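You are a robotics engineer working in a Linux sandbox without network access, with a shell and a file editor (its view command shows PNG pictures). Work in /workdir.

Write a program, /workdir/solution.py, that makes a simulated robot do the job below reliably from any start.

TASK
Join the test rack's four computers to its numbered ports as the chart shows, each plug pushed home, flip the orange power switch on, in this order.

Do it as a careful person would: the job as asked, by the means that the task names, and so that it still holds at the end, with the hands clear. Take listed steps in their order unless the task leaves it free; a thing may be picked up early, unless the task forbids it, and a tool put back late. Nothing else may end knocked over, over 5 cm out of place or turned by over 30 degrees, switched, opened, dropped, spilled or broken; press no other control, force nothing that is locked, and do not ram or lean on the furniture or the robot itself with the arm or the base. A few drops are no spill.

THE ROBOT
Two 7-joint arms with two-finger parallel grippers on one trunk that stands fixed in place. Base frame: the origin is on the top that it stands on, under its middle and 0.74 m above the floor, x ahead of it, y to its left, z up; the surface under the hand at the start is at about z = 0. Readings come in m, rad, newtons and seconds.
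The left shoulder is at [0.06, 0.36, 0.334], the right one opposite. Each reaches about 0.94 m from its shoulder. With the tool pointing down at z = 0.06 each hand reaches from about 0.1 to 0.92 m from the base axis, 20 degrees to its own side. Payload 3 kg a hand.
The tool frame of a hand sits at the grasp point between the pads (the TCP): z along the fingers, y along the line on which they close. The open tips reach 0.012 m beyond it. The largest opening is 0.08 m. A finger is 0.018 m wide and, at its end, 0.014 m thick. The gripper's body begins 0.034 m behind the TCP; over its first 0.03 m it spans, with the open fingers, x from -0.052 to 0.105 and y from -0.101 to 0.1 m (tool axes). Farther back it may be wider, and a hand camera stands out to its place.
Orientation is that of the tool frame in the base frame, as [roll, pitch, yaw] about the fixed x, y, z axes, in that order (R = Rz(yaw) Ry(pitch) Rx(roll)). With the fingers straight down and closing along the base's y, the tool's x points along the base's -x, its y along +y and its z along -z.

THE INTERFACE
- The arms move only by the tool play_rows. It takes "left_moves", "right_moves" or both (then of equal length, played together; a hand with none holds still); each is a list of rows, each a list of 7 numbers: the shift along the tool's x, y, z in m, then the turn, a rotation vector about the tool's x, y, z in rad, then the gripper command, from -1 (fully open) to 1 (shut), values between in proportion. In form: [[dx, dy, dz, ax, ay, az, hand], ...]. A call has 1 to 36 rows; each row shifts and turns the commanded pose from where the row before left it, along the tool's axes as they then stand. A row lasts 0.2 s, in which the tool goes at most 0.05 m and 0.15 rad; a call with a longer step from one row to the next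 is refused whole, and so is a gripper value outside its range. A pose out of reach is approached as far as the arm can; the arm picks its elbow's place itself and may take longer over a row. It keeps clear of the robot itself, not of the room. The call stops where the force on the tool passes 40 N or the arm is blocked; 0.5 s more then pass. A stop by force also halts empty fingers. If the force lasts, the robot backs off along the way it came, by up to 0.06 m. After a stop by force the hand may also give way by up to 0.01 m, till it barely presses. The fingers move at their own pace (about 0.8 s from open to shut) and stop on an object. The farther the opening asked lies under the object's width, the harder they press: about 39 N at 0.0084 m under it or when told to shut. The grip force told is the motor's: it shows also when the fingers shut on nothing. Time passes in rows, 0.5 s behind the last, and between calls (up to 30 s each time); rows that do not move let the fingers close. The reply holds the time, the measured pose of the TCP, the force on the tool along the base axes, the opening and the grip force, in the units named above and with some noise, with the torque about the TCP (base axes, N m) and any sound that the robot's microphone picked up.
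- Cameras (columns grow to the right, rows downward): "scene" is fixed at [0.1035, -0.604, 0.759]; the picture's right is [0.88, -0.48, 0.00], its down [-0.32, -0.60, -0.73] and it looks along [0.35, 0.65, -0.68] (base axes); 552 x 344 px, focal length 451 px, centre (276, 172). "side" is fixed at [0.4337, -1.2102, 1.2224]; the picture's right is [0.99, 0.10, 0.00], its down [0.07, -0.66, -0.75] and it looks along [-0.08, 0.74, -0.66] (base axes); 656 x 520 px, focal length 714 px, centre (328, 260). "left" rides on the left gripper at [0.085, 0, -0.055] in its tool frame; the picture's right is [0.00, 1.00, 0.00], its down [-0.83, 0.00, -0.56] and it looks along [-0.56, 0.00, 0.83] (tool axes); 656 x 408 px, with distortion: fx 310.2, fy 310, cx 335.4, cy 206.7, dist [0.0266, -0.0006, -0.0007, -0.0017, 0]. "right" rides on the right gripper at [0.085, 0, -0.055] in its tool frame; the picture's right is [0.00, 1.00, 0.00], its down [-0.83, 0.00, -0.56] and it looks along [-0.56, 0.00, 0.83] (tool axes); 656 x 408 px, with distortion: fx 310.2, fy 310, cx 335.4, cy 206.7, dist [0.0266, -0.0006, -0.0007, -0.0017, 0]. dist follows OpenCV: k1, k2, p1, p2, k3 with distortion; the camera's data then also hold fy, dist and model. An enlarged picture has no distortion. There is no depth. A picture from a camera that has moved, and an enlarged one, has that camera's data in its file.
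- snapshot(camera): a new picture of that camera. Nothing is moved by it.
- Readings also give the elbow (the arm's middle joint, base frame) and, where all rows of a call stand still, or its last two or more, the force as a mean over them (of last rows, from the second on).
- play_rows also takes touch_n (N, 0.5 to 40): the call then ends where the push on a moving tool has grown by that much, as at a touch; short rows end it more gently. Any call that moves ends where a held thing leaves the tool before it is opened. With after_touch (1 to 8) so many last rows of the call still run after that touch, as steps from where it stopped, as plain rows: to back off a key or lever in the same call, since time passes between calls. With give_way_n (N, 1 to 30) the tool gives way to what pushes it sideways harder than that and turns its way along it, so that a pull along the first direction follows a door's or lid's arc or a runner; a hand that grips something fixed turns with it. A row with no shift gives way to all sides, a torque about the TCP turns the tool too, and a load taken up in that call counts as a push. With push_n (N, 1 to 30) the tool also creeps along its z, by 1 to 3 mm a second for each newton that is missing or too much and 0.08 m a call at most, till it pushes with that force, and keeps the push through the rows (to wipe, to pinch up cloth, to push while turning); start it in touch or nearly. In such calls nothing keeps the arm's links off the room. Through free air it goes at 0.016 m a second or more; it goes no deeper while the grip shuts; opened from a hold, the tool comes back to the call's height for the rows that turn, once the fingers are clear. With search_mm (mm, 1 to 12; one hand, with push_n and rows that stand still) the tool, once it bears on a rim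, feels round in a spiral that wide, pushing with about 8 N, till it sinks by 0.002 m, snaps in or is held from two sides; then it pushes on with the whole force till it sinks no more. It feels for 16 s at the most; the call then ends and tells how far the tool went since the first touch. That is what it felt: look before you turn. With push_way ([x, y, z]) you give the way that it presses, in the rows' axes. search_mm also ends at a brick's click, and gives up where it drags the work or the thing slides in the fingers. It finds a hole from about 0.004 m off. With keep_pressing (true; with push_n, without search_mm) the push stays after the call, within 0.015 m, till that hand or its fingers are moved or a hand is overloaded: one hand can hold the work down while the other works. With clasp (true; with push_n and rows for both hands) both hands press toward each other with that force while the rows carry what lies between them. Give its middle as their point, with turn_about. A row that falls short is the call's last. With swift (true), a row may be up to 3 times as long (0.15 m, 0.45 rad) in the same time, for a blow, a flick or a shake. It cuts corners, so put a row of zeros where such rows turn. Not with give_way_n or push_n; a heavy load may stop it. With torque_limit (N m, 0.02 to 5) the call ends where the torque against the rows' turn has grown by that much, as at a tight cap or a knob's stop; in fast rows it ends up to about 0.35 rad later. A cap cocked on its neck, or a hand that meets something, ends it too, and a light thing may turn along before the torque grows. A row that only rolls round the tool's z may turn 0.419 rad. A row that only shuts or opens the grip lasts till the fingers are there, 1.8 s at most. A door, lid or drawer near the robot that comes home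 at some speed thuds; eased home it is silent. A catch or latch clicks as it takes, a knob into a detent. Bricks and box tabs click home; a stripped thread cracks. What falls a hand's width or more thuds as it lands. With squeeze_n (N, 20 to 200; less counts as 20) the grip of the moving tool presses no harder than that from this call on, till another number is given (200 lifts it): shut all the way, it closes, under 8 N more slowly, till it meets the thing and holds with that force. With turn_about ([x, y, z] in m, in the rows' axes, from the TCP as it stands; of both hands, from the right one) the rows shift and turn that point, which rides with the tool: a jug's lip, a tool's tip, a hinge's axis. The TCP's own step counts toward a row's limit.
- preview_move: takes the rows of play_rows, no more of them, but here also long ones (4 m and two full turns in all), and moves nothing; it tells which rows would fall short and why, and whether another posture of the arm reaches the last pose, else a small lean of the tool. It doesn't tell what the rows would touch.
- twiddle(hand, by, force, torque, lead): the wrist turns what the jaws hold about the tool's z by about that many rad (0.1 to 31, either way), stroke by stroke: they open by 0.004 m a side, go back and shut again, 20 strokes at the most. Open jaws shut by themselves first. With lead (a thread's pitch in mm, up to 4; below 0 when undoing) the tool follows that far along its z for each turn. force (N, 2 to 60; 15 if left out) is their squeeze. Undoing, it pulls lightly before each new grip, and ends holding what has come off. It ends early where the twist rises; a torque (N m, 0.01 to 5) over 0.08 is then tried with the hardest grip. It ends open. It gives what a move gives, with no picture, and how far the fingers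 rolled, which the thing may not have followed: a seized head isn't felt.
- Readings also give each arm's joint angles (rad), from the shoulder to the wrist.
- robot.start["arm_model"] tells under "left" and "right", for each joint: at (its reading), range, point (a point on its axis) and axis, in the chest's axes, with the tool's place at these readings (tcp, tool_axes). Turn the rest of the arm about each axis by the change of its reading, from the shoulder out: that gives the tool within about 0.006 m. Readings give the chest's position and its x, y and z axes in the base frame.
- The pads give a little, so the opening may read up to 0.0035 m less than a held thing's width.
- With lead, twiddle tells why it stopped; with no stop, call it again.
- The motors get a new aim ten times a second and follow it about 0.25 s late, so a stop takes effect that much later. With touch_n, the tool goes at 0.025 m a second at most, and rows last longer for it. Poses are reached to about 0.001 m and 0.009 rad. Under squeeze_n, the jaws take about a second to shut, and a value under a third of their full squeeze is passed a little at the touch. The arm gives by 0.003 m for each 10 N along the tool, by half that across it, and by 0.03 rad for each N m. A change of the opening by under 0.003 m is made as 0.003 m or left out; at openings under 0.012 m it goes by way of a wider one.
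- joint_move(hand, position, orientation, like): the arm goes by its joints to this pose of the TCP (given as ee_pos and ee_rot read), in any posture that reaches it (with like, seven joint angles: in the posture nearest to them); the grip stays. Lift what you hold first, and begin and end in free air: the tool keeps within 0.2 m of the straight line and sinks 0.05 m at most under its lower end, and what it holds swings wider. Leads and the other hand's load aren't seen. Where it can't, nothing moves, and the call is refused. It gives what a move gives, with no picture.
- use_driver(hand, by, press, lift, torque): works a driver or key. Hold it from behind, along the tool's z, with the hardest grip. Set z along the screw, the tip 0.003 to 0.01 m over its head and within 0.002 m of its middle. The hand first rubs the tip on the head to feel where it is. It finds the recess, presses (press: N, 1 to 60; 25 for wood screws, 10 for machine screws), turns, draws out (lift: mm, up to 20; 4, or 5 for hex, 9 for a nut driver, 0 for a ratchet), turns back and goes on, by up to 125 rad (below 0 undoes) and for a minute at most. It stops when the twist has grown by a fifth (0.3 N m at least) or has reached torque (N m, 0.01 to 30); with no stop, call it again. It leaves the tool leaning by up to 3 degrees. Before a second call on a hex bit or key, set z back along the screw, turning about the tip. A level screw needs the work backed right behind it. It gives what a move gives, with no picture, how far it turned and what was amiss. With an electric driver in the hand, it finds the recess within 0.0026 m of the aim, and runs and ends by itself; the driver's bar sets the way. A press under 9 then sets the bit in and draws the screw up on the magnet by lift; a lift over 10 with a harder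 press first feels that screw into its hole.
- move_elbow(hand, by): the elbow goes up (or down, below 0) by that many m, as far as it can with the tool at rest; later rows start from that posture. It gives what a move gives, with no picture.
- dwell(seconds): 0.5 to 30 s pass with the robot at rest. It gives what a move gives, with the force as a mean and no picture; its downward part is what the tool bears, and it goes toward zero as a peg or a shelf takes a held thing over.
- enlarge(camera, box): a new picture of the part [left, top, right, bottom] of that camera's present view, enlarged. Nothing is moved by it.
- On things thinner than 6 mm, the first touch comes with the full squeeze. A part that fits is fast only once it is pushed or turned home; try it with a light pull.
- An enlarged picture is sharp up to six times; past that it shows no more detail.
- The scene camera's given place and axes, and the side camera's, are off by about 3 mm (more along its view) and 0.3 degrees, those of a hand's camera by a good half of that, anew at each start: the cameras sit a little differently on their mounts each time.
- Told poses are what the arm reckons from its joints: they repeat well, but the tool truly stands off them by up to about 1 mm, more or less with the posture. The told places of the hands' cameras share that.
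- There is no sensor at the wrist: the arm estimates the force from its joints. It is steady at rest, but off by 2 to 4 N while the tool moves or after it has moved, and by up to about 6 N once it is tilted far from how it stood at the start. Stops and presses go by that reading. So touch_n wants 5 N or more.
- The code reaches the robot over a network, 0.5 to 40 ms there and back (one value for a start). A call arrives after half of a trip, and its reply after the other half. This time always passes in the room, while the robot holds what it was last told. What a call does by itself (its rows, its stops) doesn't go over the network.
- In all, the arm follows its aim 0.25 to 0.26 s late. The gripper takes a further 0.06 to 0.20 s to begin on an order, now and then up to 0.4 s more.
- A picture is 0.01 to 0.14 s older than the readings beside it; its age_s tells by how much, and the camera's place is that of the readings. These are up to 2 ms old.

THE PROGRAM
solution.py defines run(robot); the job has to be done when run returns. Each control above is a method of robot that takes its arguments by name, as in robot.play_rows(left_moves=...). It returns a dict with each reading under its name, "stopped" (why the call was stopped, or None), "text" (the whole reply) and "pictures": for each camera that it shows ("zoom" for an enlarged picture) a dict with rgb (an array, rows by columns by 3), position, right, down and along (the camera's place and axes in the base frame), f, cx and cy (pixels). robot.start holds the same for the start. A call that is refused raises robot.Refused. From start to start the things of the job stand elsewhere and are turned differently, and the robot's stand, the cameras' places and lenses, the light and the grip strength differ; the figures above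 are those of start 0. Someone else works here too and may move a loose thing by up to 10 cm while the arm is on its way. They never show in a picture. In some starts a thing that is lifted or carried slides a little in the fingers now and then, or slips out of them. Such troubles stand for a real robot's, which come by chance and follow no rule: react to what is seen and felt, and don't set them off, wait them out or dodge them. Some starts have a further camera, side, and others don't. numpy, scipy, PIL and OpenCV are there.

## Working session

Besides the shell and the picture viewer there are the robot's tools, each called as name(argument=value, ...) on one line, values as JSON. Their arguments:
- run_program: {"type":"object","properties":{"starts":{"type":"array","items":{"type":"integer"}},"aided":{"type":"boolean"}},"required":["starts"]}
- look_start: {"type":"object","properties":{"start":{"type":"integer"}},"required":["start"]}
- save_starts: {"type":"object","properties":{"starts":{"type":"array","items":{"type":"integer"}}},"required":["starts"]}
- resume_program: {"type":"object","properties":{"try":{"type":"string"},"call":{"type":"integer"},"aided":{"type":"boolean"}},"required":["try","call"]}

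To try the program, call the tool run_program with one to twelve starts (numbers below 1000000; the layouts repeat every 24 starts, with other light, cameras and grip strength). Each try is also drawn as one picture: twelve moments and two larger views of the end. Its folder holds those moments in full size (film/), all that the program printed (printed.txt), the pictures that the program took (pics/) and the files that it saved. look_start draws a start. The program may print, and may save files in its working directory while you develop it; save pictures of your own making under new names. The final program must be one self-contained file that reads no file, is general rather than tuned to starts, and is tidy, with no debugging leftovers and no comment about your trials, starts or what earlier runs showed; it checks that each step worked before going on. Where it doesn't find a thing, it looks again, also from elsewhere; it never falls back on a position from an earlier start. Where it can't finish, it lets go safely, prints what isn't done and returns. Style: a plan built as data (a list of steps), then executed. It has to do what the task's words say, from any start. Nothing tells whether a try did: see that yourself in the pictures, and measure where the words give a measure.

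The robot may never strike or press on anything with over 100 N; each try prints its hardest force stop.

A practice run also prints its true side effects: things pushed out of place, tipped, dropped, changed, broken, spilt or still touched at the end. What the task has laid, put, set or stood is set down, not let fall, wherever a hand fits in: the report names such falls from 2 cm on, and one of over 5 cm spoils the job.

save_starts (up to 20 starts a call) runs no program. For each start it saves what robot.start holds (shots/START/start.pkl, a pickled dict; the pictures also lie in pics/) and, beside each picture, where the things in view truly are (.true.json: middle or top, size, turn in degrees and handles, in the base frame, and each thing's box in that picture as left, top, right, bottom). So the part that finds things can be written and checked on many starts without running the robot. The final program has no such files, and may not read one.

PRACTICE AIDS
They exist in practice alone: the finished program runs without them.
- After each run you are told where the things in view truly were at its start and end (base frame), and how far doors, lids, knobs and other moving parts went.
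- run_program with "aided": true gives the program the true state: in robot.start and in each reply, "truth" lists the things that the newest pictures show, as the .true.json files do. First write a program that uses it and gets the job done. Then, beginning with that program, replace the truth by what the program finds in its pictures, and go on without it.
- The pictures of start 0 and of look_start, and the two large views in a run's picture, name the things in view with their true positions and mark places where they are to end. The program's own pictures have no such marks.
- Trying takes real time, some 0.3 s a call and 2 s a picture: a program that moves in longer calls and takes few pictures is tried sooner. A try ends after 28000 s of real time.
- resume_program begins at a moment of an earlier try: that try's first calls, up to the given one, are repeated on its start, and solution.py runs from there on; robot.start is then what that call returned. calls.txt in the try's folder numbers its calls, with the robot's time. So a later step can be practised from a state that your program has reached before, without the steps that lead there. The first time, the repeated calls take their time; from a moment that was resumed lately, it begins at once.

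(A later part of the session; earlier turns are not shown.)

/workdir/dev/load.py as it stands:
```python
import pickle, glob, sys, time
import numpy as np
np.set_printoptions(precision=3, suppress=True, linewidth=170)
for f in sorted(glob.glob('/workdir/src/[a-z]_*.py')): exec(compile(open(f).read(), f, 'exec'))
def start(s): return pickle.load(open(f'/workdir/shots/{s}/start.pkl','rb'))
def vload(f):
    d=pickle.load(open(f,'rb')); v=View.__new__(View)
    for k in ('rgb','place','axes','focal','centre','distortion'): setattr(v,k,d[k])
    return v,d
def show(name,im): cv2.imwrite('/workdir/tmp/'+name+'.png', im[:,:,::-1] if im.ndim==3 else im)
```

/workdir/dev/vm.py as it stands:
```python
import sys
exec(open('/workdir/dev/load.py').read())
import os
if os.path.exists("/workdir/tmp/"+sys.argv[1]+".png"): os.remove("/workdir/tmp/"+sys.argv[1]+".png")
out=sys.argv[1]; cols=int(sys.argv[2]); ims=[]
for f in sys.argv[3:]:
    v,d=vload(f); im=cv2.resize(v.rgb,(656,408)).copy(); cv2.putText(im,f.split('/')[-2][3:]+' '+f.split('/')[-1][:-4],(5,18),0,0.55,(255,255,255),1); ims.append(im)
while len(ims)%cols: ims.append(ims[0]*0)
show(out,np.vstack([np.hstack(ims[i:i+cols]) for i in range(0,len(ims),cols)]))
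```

```bash
cd /workdir; python dev/sum.py runs/035_*; grep -n "pop\|PIC\|standing_out\|^> take\|!!" runs/035_start47/log.txt | sed -n '9,200p' | cut -c1-220
```

```text
035_start161 rr <ok> | (gL:sk0.2:t0.25:a9) [s] (gL:t0.25) (b:sk-0.2:roll:a-7) [s] [s] yr <ok> b <ok> gLr <ok> yr <ok> (gL) b <ok> (r:t0.25) gLr <ok> rr@-0.05 <ok> <click> END8
035_start47 rr <ok> g <ok> | [s] [s] yr <ok> b <ok> yr <ok> b <ok> g <ok> rr:sk-0.2:a-7 <ok> <pop> 
   !!v040 check the plugs: a yellow plug has come out
   yr:t0.25:a0@0.06 
   !!v043 check the plugs: the yellow plug sits badly in the fingers
   (y) y <ok> <click> END8
035_start48 g <ok> | (b) [s] (yr:sk0.2:t0.45) [s] (y:roll) yr <ok> b <ok> rr <ok> (r) (y:roll) (r) yr side1 TURN@v039 yL y@none TURN@v044 yL y <ok> (g) b <ok> g <ok> rr <ok> <click> END8
035_start51 rr:t0.25 <ok> | (g) (b) [s] [s] [s] yr <ok> b:roll <ok2> g <ok> yr <ok> b <ok> gLr <ok> rr <ok> <click> END8
035_start52 rr:t0.25 <ok> | (r:t0.25) (b) (b) [s] (b) [s] [s] [s] [^] yr <ok> (b:a9) b <ok> [s] g:roll 
   !!v036 plug the green lead into its computer: the green plug does not lie as it was seen
   gr:roll <ok> (r) yr <ok> (g) b <ok> g <ok> rr <ok> <click> END8
035_start53 rr:t0.25 <ok> g <ok> | [s] [s] [s] [s] yr <ok> b <ok> (r:t0.25) yr <ok> b <ok> g <ok> rr <ok> <click> END8
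035_start56 rr:t0.25 <ok> g <ok> | (r:t0.25) [s] [s] (b) [s] [s] [s] yr <ok> b@0.09 <ok> [s] (r) yr <ok> b <ok> g@0.09 <ok2> rr <ok> <click> END8
035_start58 g <ok> | (r:roll) (b) (r) [s] (y) [s] [s] yr:t0.25 <ok> b <ok> rr:t0.25 <ok> (y:roll) yr <ok> (g) (g) b <ok> g <ok> rr@0.04 <ok> <click> END8
035_start60 g <ok2> | (b:sk0.2:roll) (b) (y:sk-0.4:roll:a0) [s] yr:t0.25 <ok> b <ok> (r:roll) (r:a9) (r:roll) rL:roll:a-7 
   !!v033 plug the red lead into its computer: something is in the fingers' way at the red plug
   rL:roll 
   !!v035 plug the red lead into its computer: something is in the fingers' way at the red plug
   (r) rL:roll:a0 
   !!v039 plug the red lead into its computer: something is in the fingers' way at the red plug
   (r:roll) rL:roll 
   !!v043 plug the red lead into its computer: something is in the fingers' way at the red plug
   (r) (r:roll) (r:roll) (r) rL:roll:a-7 <ok2> yr <ok> b <ok2> g <ok2> rr:sk0.4@0.11 <ok> <click> END8
035_start66 g@0.42 
   !!v011 plug the green lead into its computer: the green plug did not go home
   | (b:sk0.2:roll:a9) yr <ok> b@0.05 <ok> g@0.08 <ok> (rr:sk0.2) rL:sk-0.4:roll 
   !!v028 plug the red lead into its computer: something is in the fingers' way at the red plug
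   (rr) (r:sk-0.2) (r:roll) rr:sk0.2:t0.45:a0 <ok> yr <ok> (g) [s] b <ok> (r:t0.25) g <ok> rr <ok> <click> END8
28:  PIC v008_loose_plugs b(369,-33,6|104,90) b(326,-43,6|106,90) g(266,-3,6|55,90) g(230,23,6|55,90) r(287,198,6|-67,90) r(247,181,6|-67,90) y(302,92,6|-111,90) y(261,108,6|-111,90)
31:> take r(287,198|-67|0.95) right [. .] G(sk0.0 t0.05 r0.00 a-3 o25 REV)
34:  PIC v009_take b(369,-33,6|104,90) b(326,-43,6|106,90) g(266,-3,6|55,90) g(230,23,6|55,90) r(287,198,6|-67,90) r(247,181,6|-67,90) y(302,92,6|-111,90) y(261,108,6|-111,90)
42:  PIC v010_present b(369,-33,6|104,90) b(326,-43,6|106,90) g(266,-3,6|55,90) g(230,23,6|55,90) r(355,280,48|0,90) r(247,181,6|-67,90) y(302,92,6|-111,90) y(261,108,6|-111,90)
55:  PIC v011_loose_plugs b(369,-33,6|104,90) b(326,-43,6|106,90) g(266,-3,6|55,90) g(230,23,6|55,90) r(404,281,48|0,89) r(247,180,6|-68,90) y(302,92,6|-111,90) y(261,108,6|-111,90)
58:> take g(265,-3|54|0.96) right [. .] G(sk0.0 t0.05 r0.00 a-3 o25)
61:  PIC v012_take b(369,-33,6|104,90) b(326,-43,6|106,90) g(266,-3,6|55,90) g(230,23,6|55,90) r(404,281,48|0,89) r(247,180,6|-68,90) y(302,92,6|-111,90) y(261,108,6|-111,90)
69:  PIC v013_present b(369,-33,6|104,90) b(326,-43,6|106,90) g(355,-150,48|0,90) g(231,23,6|61,90) r(404,281,48|0,89) r(247,180,6|-68,90) y(302,92,6|-111,90) y(261,108,6|-111,90)
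82:  PIC v014_loose_plugs b(369,-33,6|104,90) b(326,-43,6|106,90) g(404,-151,49|0,88) g(232,24,6|72,90) r(404,281,48|0,89) r(247,180,6|-68,90) y(302,92,6|-111,90) y(261,108,6|-111,90)
95:  PIC v015_loose_plugs b(369,-33,6|104,90) b(248,-83,6|138,90) g(404,-151,49|0,88) g(232,24,6|72,90) r(404,281,48|0,89) r(247,180,6|-68,90) y(302,92,6|-111,90) y(261,108,6|-111,90)
108:  PIC v016_loose_plugs b(285,-58,6|133,90) b(248,-83,6|137,90) g(404,-151,49|0,88) g(232,24,6|72,90) r(404,281,48|0,89) r(247,180,6|-68,90) y(302,92,6|-111,90) y(261,108,6|-111,90)
112:  PIC v017_loose_plugs b(285,-58,6|133,90) b(248,-83,6|137,90) g(404,-151,49|0,88) g(232,24,6|72,90) r(404,281,48|0,89) r(247,180,6|-68,90) y(302,92,6|-111,90) y(261,108,6|-111,90)
114:> take y(302,92|-112|0.92) right [. .] G(sk0.0 t0.05 r0.00 a-3 o25 REV)
117:  PIC v018_take b(285,-58,6|133,90) b(248,-83,6|137,90) g(404,-151,49|0,88) g(232,24,6|72,90) r(404,281,48|0,89) r(247,180,6|-68,90) y(302,92,6|-111,90) y(261,108,6|-111,90)
125:  PIC v019_present b(285,-58,6|133,90) b(248,-83,6|137,90) g(404,-151,49|0,88) g(232,24,6|72,90) r(404,281,48|0,89) r(247,180,6|-69,90) y(356,211,48|0,90) y(273,135,6|-70,90)
138:  PIC v020_loose_plugs b(285,-58,6|133,90) b(248,-83,6|137,90) g(404,-151,49|0,88) g(232,24,6|72,90) r(404,281,48|0,89) r(247,179,6|-70,90) y(405,211,48|0,90) y(278,122,6|-65,90)
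140:> take b(285,-58|133|0.97) right [. .] G(sk0.0 t0.05 r0.00 a-3 o25)
143:  PIC v021_take b(285,-58,6|133,90) b(248,-83,6|137,90) g(404,-151,49|0,88) g(232,24,6|72,90) r(404,281,48|0,89) r(247,179,6|-70,90) y(405,211,48|0,90) y(278,122,6|-65,90)
151:  PIC v022_present b(356,-81,48|1,90) b(236,-67,6|104,90) g(404,-151,49|0,88) g(232,24,6|73,90) r(404,281,48|0,89) r(247,179,6|-70,90) y(405,211,48|0,90) y(278,122,6|-65,90)
166:  PIC v023_loose_plugs b(404,-81,48|0,89) b(234,-63,6|105,90) g(404,-151,49|0,88) g(232,24,6|73,90) r(404,281,48|0,89) r(247,179,6|-70,90) y(405,211,48|0,90) y(278,122,6|-65,90)
169:> take y(278,122|-66|0.91) right [. .] G(sk0.0 t0.05 r0.00 a-3 o25 REV)
172:  PIC v024_take b(404,-81,48|0,89) b(234,-63,6|105,90) g(404,-151,49|0,88) g(232,24,6|73,90) r(404,281,48|0,89) r(247,179,6|-70,90) y(405,211,48|0,90) y(278,122,6|-65,90)
180:  PIC v025_present b(404,-81,48|0,89) b(234,-63,6|105,90) g(404,-151,49|0,88) g(232,24,6|73,90) r(404,281,48|0,89) r(247,179,6|-70,90) y(405,211,48|0,90) y(355,145,48|0,90)
193:  PIC v026_loose_plugs b(404,-81,48|0,89) b(234,-63,6|105,90) g(404,-151,49|0,88) g(232,24,6|73,90) r(404,281,48|0,89) r(247,179,6|-70,90) y(405,211,48|0,90) y(404,145,48|0,89)
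195:> take b(233,-63|106|0.95) right [. .] G(sk0.0 t0.05 r0.00 a-3 o25)
198:  PIC v027_take b(404,-81,48|0,89) b(234,-63,6|105,90) g(404,-151,49|0,88) g(232,24,6|73,90) r(404,281,48|0,89) r(247,179,6|-70,90) y(405,211,48|0,90) y(404,145,48|0,89)
206:  PIC v028_present b(404,-81,48|0,89) b(355,-15,48|0,90) g(404,-151,48|0,89) g(232,24,6|73,90) r(404,281,48|0,89) r(247,179,6|-70,90) y(405,211,48|0,90) y(404,145,48|0,89)
219:  PIC v029_loose_plugs b(404,-15,49|0,88) b(404,-81,48|0,89) g(404,-151,48|0,89) g(232,24,6|73,90) r(404,281,48|0,89) r(247,179,6|-70,90) y(405,211,48|0,90) y(404,145,48|0,89)
221:> take g(232,23|73|0.95) right [. .] G(sk0.0 t0.05 r0.00 a-3 o25)
224:  PIC v030_take b(404,-15,49|0,88) b(404,-81,48|0,89) g(404,-151,48|0,89) g(232,24,6|73,90) r(404,281,48|0,89) r(247,179,6|-70,90) y(405,211,48|0,90) y(404,145,48|0,89)
232:  PIC v031_present b(404,-15,49|0,88) b(404,-81,48|0,89) g(404,-151,48|0,89) g(355,81,48|1,90) r(404,281,48|0,89) r(247,179,6|-70,90) y(405,211,48|0,90) y(404,145,48|0,89)
245:  PIC v032_loose_plugs b(404,-15,49|0,88) b(404,-81,48|0,89) g(404,81,49|0,88) g(404,-151,48|0,89) r(404,281,48|0,89) r(247,179,6|-70,90) y(405,211,48|0,90) y(404,145,48|0,89)
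247:> take r(248,179|-69|0.94) right [. .] G(sk-0.2 t0.05 r0.00 a-7 o25 REV)
250:  PIC v033_take b(404,-15,49|0,88) b(404,-81,48|0,89) g(404,81,49|0,88) g(404,-151,48|0,89) r(404,281,48|0,89) r(247,179,6|-70,90) y(405,211,48|0,90) y(404,145,48|0,89)
259:  PIC v034_present b(404,-15,49|0,88) b(404,-81,48|0,89) g(404,81,49|0,88) g(404,-151,48|0,89) r(404,281,48|0,89) r(359,17,48|-1,90) y(405,211,48|0,90) y(404,142,48|8,90)
286:  309 r play_ 373.2 18.3 86.5 F -0 0 -1 w80.0   heard: pop
288:  PIC v035_gaps b(404,-16,48|2,89) b(404,-81,48|0,89) g(404,81,48|1,89) g(404,-151,48|0,89) r(404,18,48|-1,89) r(404,281,48|0,89) y(404,210,48|2,90) y(329,196,7|7,95)
289:< standing_out -0.0010
290:< standing_out -0.0015
291:  PIC v036_gaps b(404,-16,48|2,89) b(404,-81,48|0,89) g(404,81,48|1,89) g(404,-151,48|0,89) r(404,18,48|-1,89) r(404,281,48|0,89) y(404,210,48|2,90) y(329,196,7|7,95)
292:< standing_out None
293:< standing_out -0.0015
294:< standing_out -0.0015
295:< standing_out -0.0010
296:  PIC v037_gaps b(404,-16,48|2,89) b(404,-81,48|0,89) g(404,81,48|1,89) g(404,-151,48|0,89) r(404,18,48|-1,89) r(404,281,48|0,89) y(404,210,48|2,90) y(329,196,7|7,95)
297:< standing_out -0.0010
298:< standing_out -0.0005
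300:  PIC v038_gaps b(404,-16,48|2,89) b(404,-81,48|0,89) g(404,81,48|1,89) g(404,-151,48|0,89) r(404,18,48|-1,89) r(404,281,48|0,89) y(404,210,48|2,90) y(329,196,7|7,95)
301:< standing_out None
303:  PIC v039_gaps b(404,-16,48|2,89) b(404,-81,48|0,89) g(404,81,48|1,89) g(404,-151,48|0,89) r(404,18,48|-1,89) r(404,281,48|0,89) y(404,210,48|2,90) y(329,196,7|7,95)
304:< standing_out None
306:  PIC v040_loose_plugs b(404,-16,48|2,89) b(404,-81,48|0,89) g(404,81,48|1,89) g(404,-151,48|0,89) r(404,18,48|-1,89) r(404,281,48|0,89) y(404,210,48|2,90) y(329,196,7|7,95)
308:!! check the plugs: a yellow plug has come out
313:  PIC v041_loose_plugs b(404,-16,48|2,89) b(404,-81,48|0,89) g(404,81,48|1,89) g(404,-151,48|0,89) r(404,18,48|-1,89) r(404,281,48|0,89) y(404,210,48|2,90) y(329,196,7|7,95)
316:> take y(334,193|-5|0.85) right [. .] G(sk0.0 t0.25 r0.00 a0 o25 REV)
319:  PIC v042_take b(404,-16,48|2,89) b(404,-81,48|0,89) g(404,81,48|1,89) g(404,-151,48|0,89) r(404,18,48|-1,89) r(404,281,48|0,89) y(404,210,48|2,90) y(329,196,7|7,95)
327:  PIC v043_present b(404,-16,48|2,89) b(404,-81,48|0,89) g(404,81,48|1,89) g(404,-151,48|0,89) r(404,18,48|-1,89) r(404,281,48|0,89) y(404,210,47|2,92) y(353,145,49|0,92)
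330:!! check the plugs: the yellow plug sits badly in the fingers
343:  PIC v044_loose_plugs b(404,-16,48|2,89) b(404,-81,48|0,89) g(404,81,48|1,89) g(404,-151,48|0,89) r(404,18,48|-1,89) r(404,281,48|0,89) y(404,210,48|2,92) y(329,196,7|4,94)
346:> take y(328,197|7|0.97) right [. .] G(sk0.0 t0.05 r0.00 a-3 o25)
349:  PIC v045_take b(404,-16,48|2,89) b(404,-81,48|0,89) g(404,81,48|1,89) g(404,-151,48|0,89) r(404,18,48|-1,89) r(404,281,48|0,89) y(404,210,48|2,92) y(329,196,7|4,94)
363:  PIC v046_loose_plugs b(404,-16,48|2,89) b(404,-81,48|0,89) g(404,81,48|1,89) g(404,-151,48|0,89) r(404,18,48|-2,90) r(402,280,49|2,88) y(404,210,47|2,92) y(275,189,6|41,90)
365:> take y(274,189|42|0.97) right [. .] G(sk0.0 t0.05 r0.00 a-3 o25)
368:  PIC v047_take b(404,-16,48|2,89) b(404,-81,48|0,89) g(404,81,48|1,89) g(404,-151,48|0,89) r(404,18,48|-2,90) r(402,280,49|2,88) y(404,210,47|2,92) y(275,189,6|41,90)
376:  PIC v048_present b(404,-16,48|2,89) b(404,-81,48|0,89) g(404,81,48|1,89) g(404,-151,48|0,89) r(404,18,48|-2,90) r(402,280,49|2,88) y(404,210,48|2,92) y(356,145,48|0,90)
394:  PIC v049_gaps b(404,-16,48|2,89) b(404,-81,48|0,89) g(404,81,48|1,89) g(404,-151,48|0,89) r(404,18,48|-2,90) r(402,280,49|2,88) y(404,145,49|0,88) y(404,210,48|2,92)
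395:< standing_out 0.0010
396:< standing_out -0.0020
397:  PIC v050_gaps b(404,-16,48|2,89) b(404,-81,48|0,89) g(404,81,48|1,89) g(404,-151,48|0,89) r(404,18,48|-2,90) r(402,280,49|2,88) y(404,145,49|0,88) y(404,210,48|2,92)
398:< standing_out -0.0025
399:< standing_out -0.0020
400:< standing_out -0.0010
401:< standing_out -0.0010
402:  PIC v051_gaps b(404,-16,48|2,89) b(404,-81,48|0,89) g(404,81,48|1,89) g(404,-151,48|0,89) r(404,18,48|-2,90) r(402,280,49|2,88) y(404,145,49|0,88) y(404,210,48|2,92)
403:< standing_out -0.0010
404:< standing_out -0.0005
407:  PIC v052_spot_switch b(404,-16,48|2,89) b(404,-81,48|0,89) g(404,81,48|1,89) g(404,-151,48|0,89) r(404,18,48|-2,90) r(402,280,49|2,88) y(404,145,49|0,88) y(404,210,48|2,92)
416:  PIC v053_spot_switch b(404,-16,48|2,89) b(404,-81,48|0,89) g(404,81,48|1,89) g(404,-151,48|0,89) r(404,18,48|-2,90) r(402,280,49|2,88) y(404,145,49|0,88) y(404,210,48|2,92)
```

```bash
cd /workdir && sed -n '247,288p;346,394p' runs/035_start47/log.txt | grep -v PIC | cut -c1-200; python dev/vm.py m 2 runs/035_start47/v008* runs/035_start47/v020* runs/035_start47/v026* runs/035_start47/v032* runs/035_start47/v040* runs/035_start47/v046*
```

```text
> take r(248,179|-69|0.94) right [. .] G(sk-0.2 t0.05 r0.00 a-7 o25 REV)
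  283 r play_ 314.4 65.7 270.4 F 1 0 -1 w25.0  
  285 r joint 245.5 186.4 73.5 F 0 -1 0 w25.0 [1.3, 0.5, -0.0, 2.1, -0.0, 0.6, -0.5] 
  287 r play_ 244.6 185.4 47.0 F 0 -0 -0 w25.0  
  289 r play_ 245.1 185.6 17.4 F 0 1 4 w25.0  
  290 r play_ 245.0 185.6 17.3 F -0 1 3 w13.3  
  292 r play_ 245.1 184.6 75.3 F 2 -1 1 w13.3  
  294 r joint 298.8 100.9 78.4 F 0 -2 2 w13.3 [1.0, 0.4, 0.1, 2.3, -0.2, 0.5, -1.2] 
  295 r joint 352.0 17.7 73.9 F 1 2 -3 w13.3 [0.7, 0.3, 0.2, 2.5, -0.3, 0.3, -2.0] 
  296 r play_ 352.8 17.3 59.4 F 1 1 2 w13.3  
  297 r play_ 352.5 17.5 59.4 F 2 0 1 w13.3  
< held_plug [[0.3595 0.017  0.0484] rot[ 0.    -0.01   0.001]]
> insert red 6 [0.3595 0.017  0.0484] rot[ 0.    -0.01   0.001]
  298 r play_ 364.3 17.7 59.3 F 0 1 -2 w13.3  
  298 r play_ 378.9 18.1 58.9 F 0 0 -1 w13.3  
  300 r play_ 386.0 18.7 58.8 F -0 1 -1 w13.3  TOUCH
  304 r play_ 397.9 18.4 60.0 F -2 0 -0 w13.3  STOP stopped in row 3 (right hand): it sank and bears again, or is held from two sides; the commanded pose is now t the right tool went since the first t
  305 r play_ 397.4 19.7 60.5 F -3 4 -0 w17.9  
  306 r play_ 396.7 20.1 82.0 F -0 5 -2 w17.9  
  307 r play_ 373.6 18.7 86.6 F -0 2 -0 w17.9  
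> plug_in yellow 1
> plug_in blue 8
> plug_in green 9
> plug_in red 0
> plug_in yellow 2
> plug_in blue 7
> plug_in green 4
> plug_in red 6
> check_plugs
> plug_in yellow 1
> plug_in yellow 2
> plug_in blue 8
> plug_in blue 7
> plug_in green 9
> plug_in green 4
> plug_in red 0
> plug_in red 6
  309 r play_ 373.2 18.3 86.5 F -0 0 -1 w80.0   heard: pop
  314 r joint 304.7 65.3 189.7 F 1 -0 -1 w80.0 [-0.2, 0.1, 1.3, 2.5, -0.6, 0.6, 1.5] 
> take y(328,197|7|0.97) right [. .] G(sk0.0 t0.05 r0.00 a-3 o25)
  356 r play_ 284.1 165.1 270.0 F 0 1 -1 w25.4  
  358 r joint 325.1 196.5 74.1 F -1 -0 0 w25.4 [1.2, 0.6, -0.1, 2.0, 0.0, 0.6, 1.0] 
  360 r play_ 326.7 196.5 46.6 F 0 -1 -1 w25.4  
  362 r play_ 327.0 196.4 17.9 F 0 -1 1 w25.4  
  363 r play_ 326.8 196.3 17.0 F 0 -1 1 w13.3  
  364 r play_ 326.9 195.8 37.1 F 1 -0 -1 w13.3  
  368 r play_ 295.3 274.9 37.2 F 6 -2 2 w13.3  
  369 r play_ 296.0 275.0 18.9 F 6 -3 4 w13.3  
  371 r play_ 299.5 274.2 20.2 F 5 -1 1 w20.7  
  372 r play_ 295.7 274.7 31.5 F 6 -1 -1 w20.3  
  374 r play_ 300.4 273.2 32.5 F 8 -2 2 w35.1  
< carry True
  376 r play_ 297.5 273.2 73.5 F 8 -4 -3 w34.7  
  377 r joint 284.0 165.2 269.3 F 1 -1 -1 w35.9 [0.7, 0.3, 0.3, 1.9, 0.3, 1.2, 0.9] 
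  378 r play_ 284.3 165.3 269.8 F 2 1 -1 w80.0  
< loose_plugs [y(274,189|42|0.97)]
> take y(274,189|42|0.97) right [. .] G(sk0.0 t0.05 r0.00 a-3 o25)
  380 r play_ 284.3 165.3 269.8 F 2 1 -1 w25.0  
  382 r joint 271.0 187.5 74.1 F 1 -3 0 w25.0 [1.2, 0.5, -0.0, 2.1, -0.0, 0.5, 0.5] 
  384 r play_ 271.6 187.2 46.4 F 2 0 0 w25.0  
  386 r play_ 271.7 187.1 17.2 F -2 0 3 w25.0  
  387 r play_ 271.7 187.2 17.1 F -2 0 3 w13.3  
  389 r play_ 271.6 186.7 75.0 F 1 0 -1 w13.3  
  390 r joint 352.7 145.3 73.9 F -1 0 -1 w13.3 [1.1, 0.5, -0.1, 2.1, 0.0, 0.5, 1.1] 
  391 r play_ 352.8 145.3 59.1 F -1 0 0 w13.3  
  392 r play_ 352.7 145.3 59.1 F -1 0 0 w13.3  
< held_plug [[0.3554 0.1452 0.0482] rot[ 0.    -0.01   0.001]]
> insert yellow 2 [0.3554 0.1452 0.0482] rot[ 0.    -0.01   0.001]
  393 r play_ 367.7 145.6 58.8 F 0 1 -2 w13.3  
  394 r play_ 383.4 145.6 58.9 F -1 -0 1 w13.3  
  395 r play_ 389.7 145.9 59.4 F -3 -0 1 w13.3  TOUCH
  399 r play_ 401.6 145.5 60.2 F -1 -0 0 w13.3  STOP stopped in row 3 (right hand): it sank and bears again, or is held from two sides; the commanded pose is now t the right tool went since the first 
  400 r play_ 401.6 145.5 60.1 F 0 0 -0 w17.9  
  401 r play_ 401.6 145.5 82.1 F 1 0 -1 w17.9  
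  402 r play_ 377.0 145.4 87.2 F 2 -0 -1 w17.9  
> plug_in blue 8
> plug_in blue 7
> plug_in green 9
> plug_in green 4
> plug_in red 0
> plug_in red 6
  403 r play_ 376.7 145.7 87.3 F 1 0 -2 w80.0  
  406 r joint 304.2 65.1 189.5 F 1 1 -0 w80.0 [-0.2, 0.1, 1.3, 2.5, -0.6, 0.6, 1.6] 
```

View /workdir/tmp/m.png

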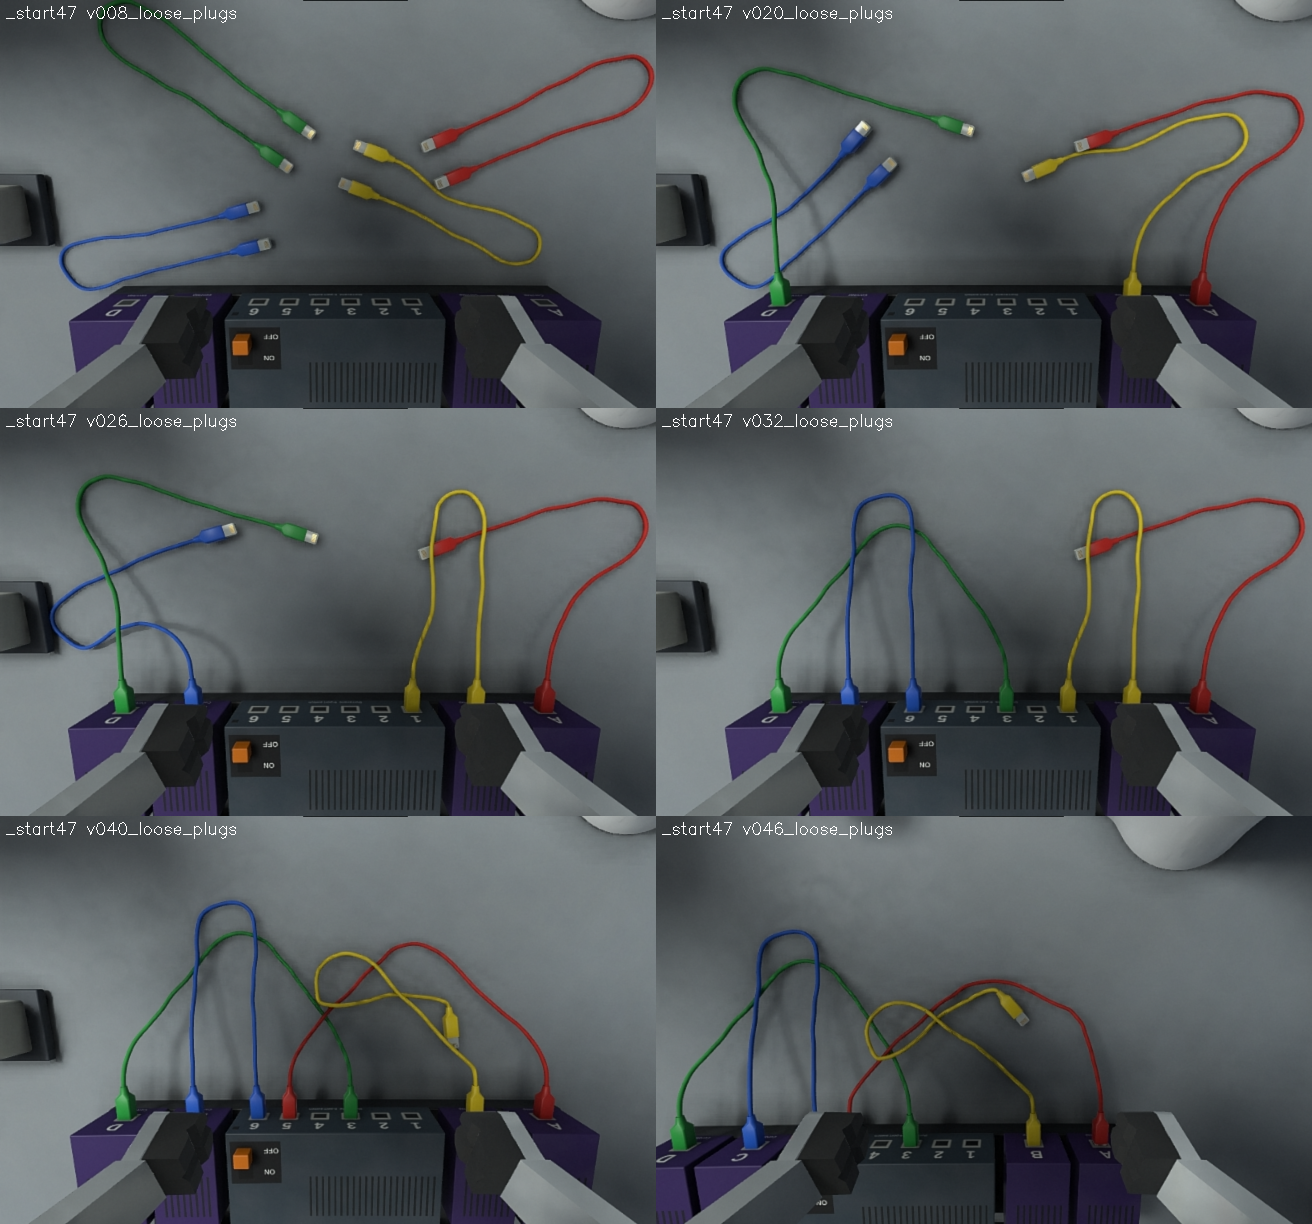

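```bash
cd /workdir && python dev/vm.py m 2 runs/035_start47/v033* runs/035_start47/v034* runs/035_start47/v045* runs/035_start47/v049*  runs/035_start66/v010* runs/035_start66/v011*; grep -n -A22 "^> take g" runs/035_start66/log.txt | head -36 | cut -c1-260
```

```text
36:> take g(217,80|122|0.93) right [. .] G(sk0.0 t0.05 r0.00 a-3 o25)
37-  28 r play_ 315.6 165.3 270.1 F 0 0 1 w25.3  
38-  31 r joint 218.8 77.0 74.2 F 1 1 2 w25.3 [1.1, 0.3, 0.1, 2.5, -0.0, 0.3, -0.9] 
39-  PIC v010_take b(328,53,6|119,90) b(290,31,6|119,90) g(217,80,6|122,90) g(180,56,6|122,90) r(276,307,6|-74,90) r(233,294,6|-73,90) y(282,198,6|-71,90) y(240,184,6|-71,90)
40-  33 r play_ 218.1 77.0 46.8 F 1 1 1 w25.3  
41-  35 r play_ 218.6 77.0 17.7 F 2 1 1 w25.3  
42-  36 r play_ 218.5 77.0 17.7 F 2 1 1 w13.1  
43-  38 r play_ 217.3 76.1 74.9 F -0 -0 -0 w13.1  
44-  41 r joint 353.1 -49.9 73.9 F 1 2 -0 w12.8 [1.0, 0.2, -0.2, 2.7, 0.0, 0.2, 0.8] 
45-  42 r play_ 353.3 -49.5 60.5 F 1 1 1 w12.8  
46-  42 r play_ 352.5 -50.0 60.1 F 1 1 1 w12.8  
47-  PIC v011_present b(328,53,6|119,90) b(290,31,6|119,90) g(358,-50,46|0,113) g(186,46,6|99,90) r(276,307,6|-74,90) r(233,294,6|-73,90) y(282,198,6|-71,90) y(240,184,6|-71,90)
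48-< held_plug [[ 0.3578 -0.0499  0.0456] rot[-0.   -0.42 -0.  ]]
49-> insert green 9 [ 0.3578 -0.0499  0.0456] rot[-0.   -0.42 -0.  ]
50-  44 r play_ 372.1 -49.4 63.9 F 1 0 1 w12.8  
51-  45 r play_ 387.7 -50.2 62.8 F -0 1 0 w12.8  
52-  47 r play_ 393.7 -50.4 63.8 F -0 1 0 w12.8  TOUCH
53-  53 r play_ 397.7 -50.8 63.1 F -1 -0 1 w12.8  STOP stopped in row 3 (right hand): it sank and bears again, or is held from two sides; the commanded pose is now t the right tool went since the first touch: [0.0034, -0.0002, -0.0006]
54-  67 r play_ 398.8 -51.2 64.1 F -2 -0 2 w12.8  STOP stopped in row 3 (right hand): it sank and bears again, or is held from two sides; the commanded pose is now t the right tool went since the first touch: [0.0012, -0.0003, 0.0008]
55-  71 r play_ 398.9 -51.0 64.1 F -23 1 6 w12.8  
56-  75 r play_ 398.5 -51.9 64.5 F -2 0 2 w12.8  STOP stopped in row 3 (right hand): it sank and bears again, or is held from two sides; the commanded pose is now t the right tool went since the first touch: [-0.0003, -0.001, 0.0003]
57-  79 r play_ 398.6 -51.8 64.5 F -24 0 9 w12.8  
58-  95 r play_ 398.4 -52.6 64.3 F -8 4 10 w12.8   the right tool went since the first touch: [-0.0003, -0.001, 0.0]
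--
157:> take g(216,83|119|0.96) right [. .] G(sk0.0 t0.05 r0.00 a-3 o25)
158-  218 r play_ 315.6 165.3 270.1 F -0 1 1 w24.6  
159-  221 r joint 217.5 81.1 74.0 F 0 0 1 w24.6 [1.1, 0.3, 0.1, 2.5, 0.0, 0.3, -0.9] 
160-  PIC v023_take b(404,19,49|0,88) b(268,58,6|110,90) g(215,84,6|118,90) g(180,58,6|107,90) r(276,307,6|-74,90) r(235,294,6|-79,90) y(404,311,48|0,89) y(241,186,6|-72,90)
161-  223 r play_ 216.1 81.9 46.6 F 3 0 0 w24.6  
162-  226 r play_ 215.5 81.9 16.9 F 0 -0 1 w24.6  
163-  227 r play_ 215.5 82.0 17.0 F 0 -0 1 w13.1  
164-  228 r play_ 215.4 81.7 75.1 F 2 0 1 w13.1  
165-  231 r joint 353.4 -50.2 73.4 F 1 1 -0 w13.1 [1.0, 0.2, -0.2, 2.7, 0.0, 0.2, 0.8] 
166-  232 r play_ 353.3 -49.9 58.9 F 1 0 0 w13.1  
167-  233 r play_ 353.3 -50.0 59.0 F 1 0 0 w13.1  
168-  PIC v024_present b(404,19,49|0,88) b(268,59,6|103,90) g(355,-50,48|0,94) g(184,51,6|96,90) r(276,307,6|-74,90) r(235,294,6|-79,90) y(404,311,48|0,89) y(241,186,6|-72,90)
```

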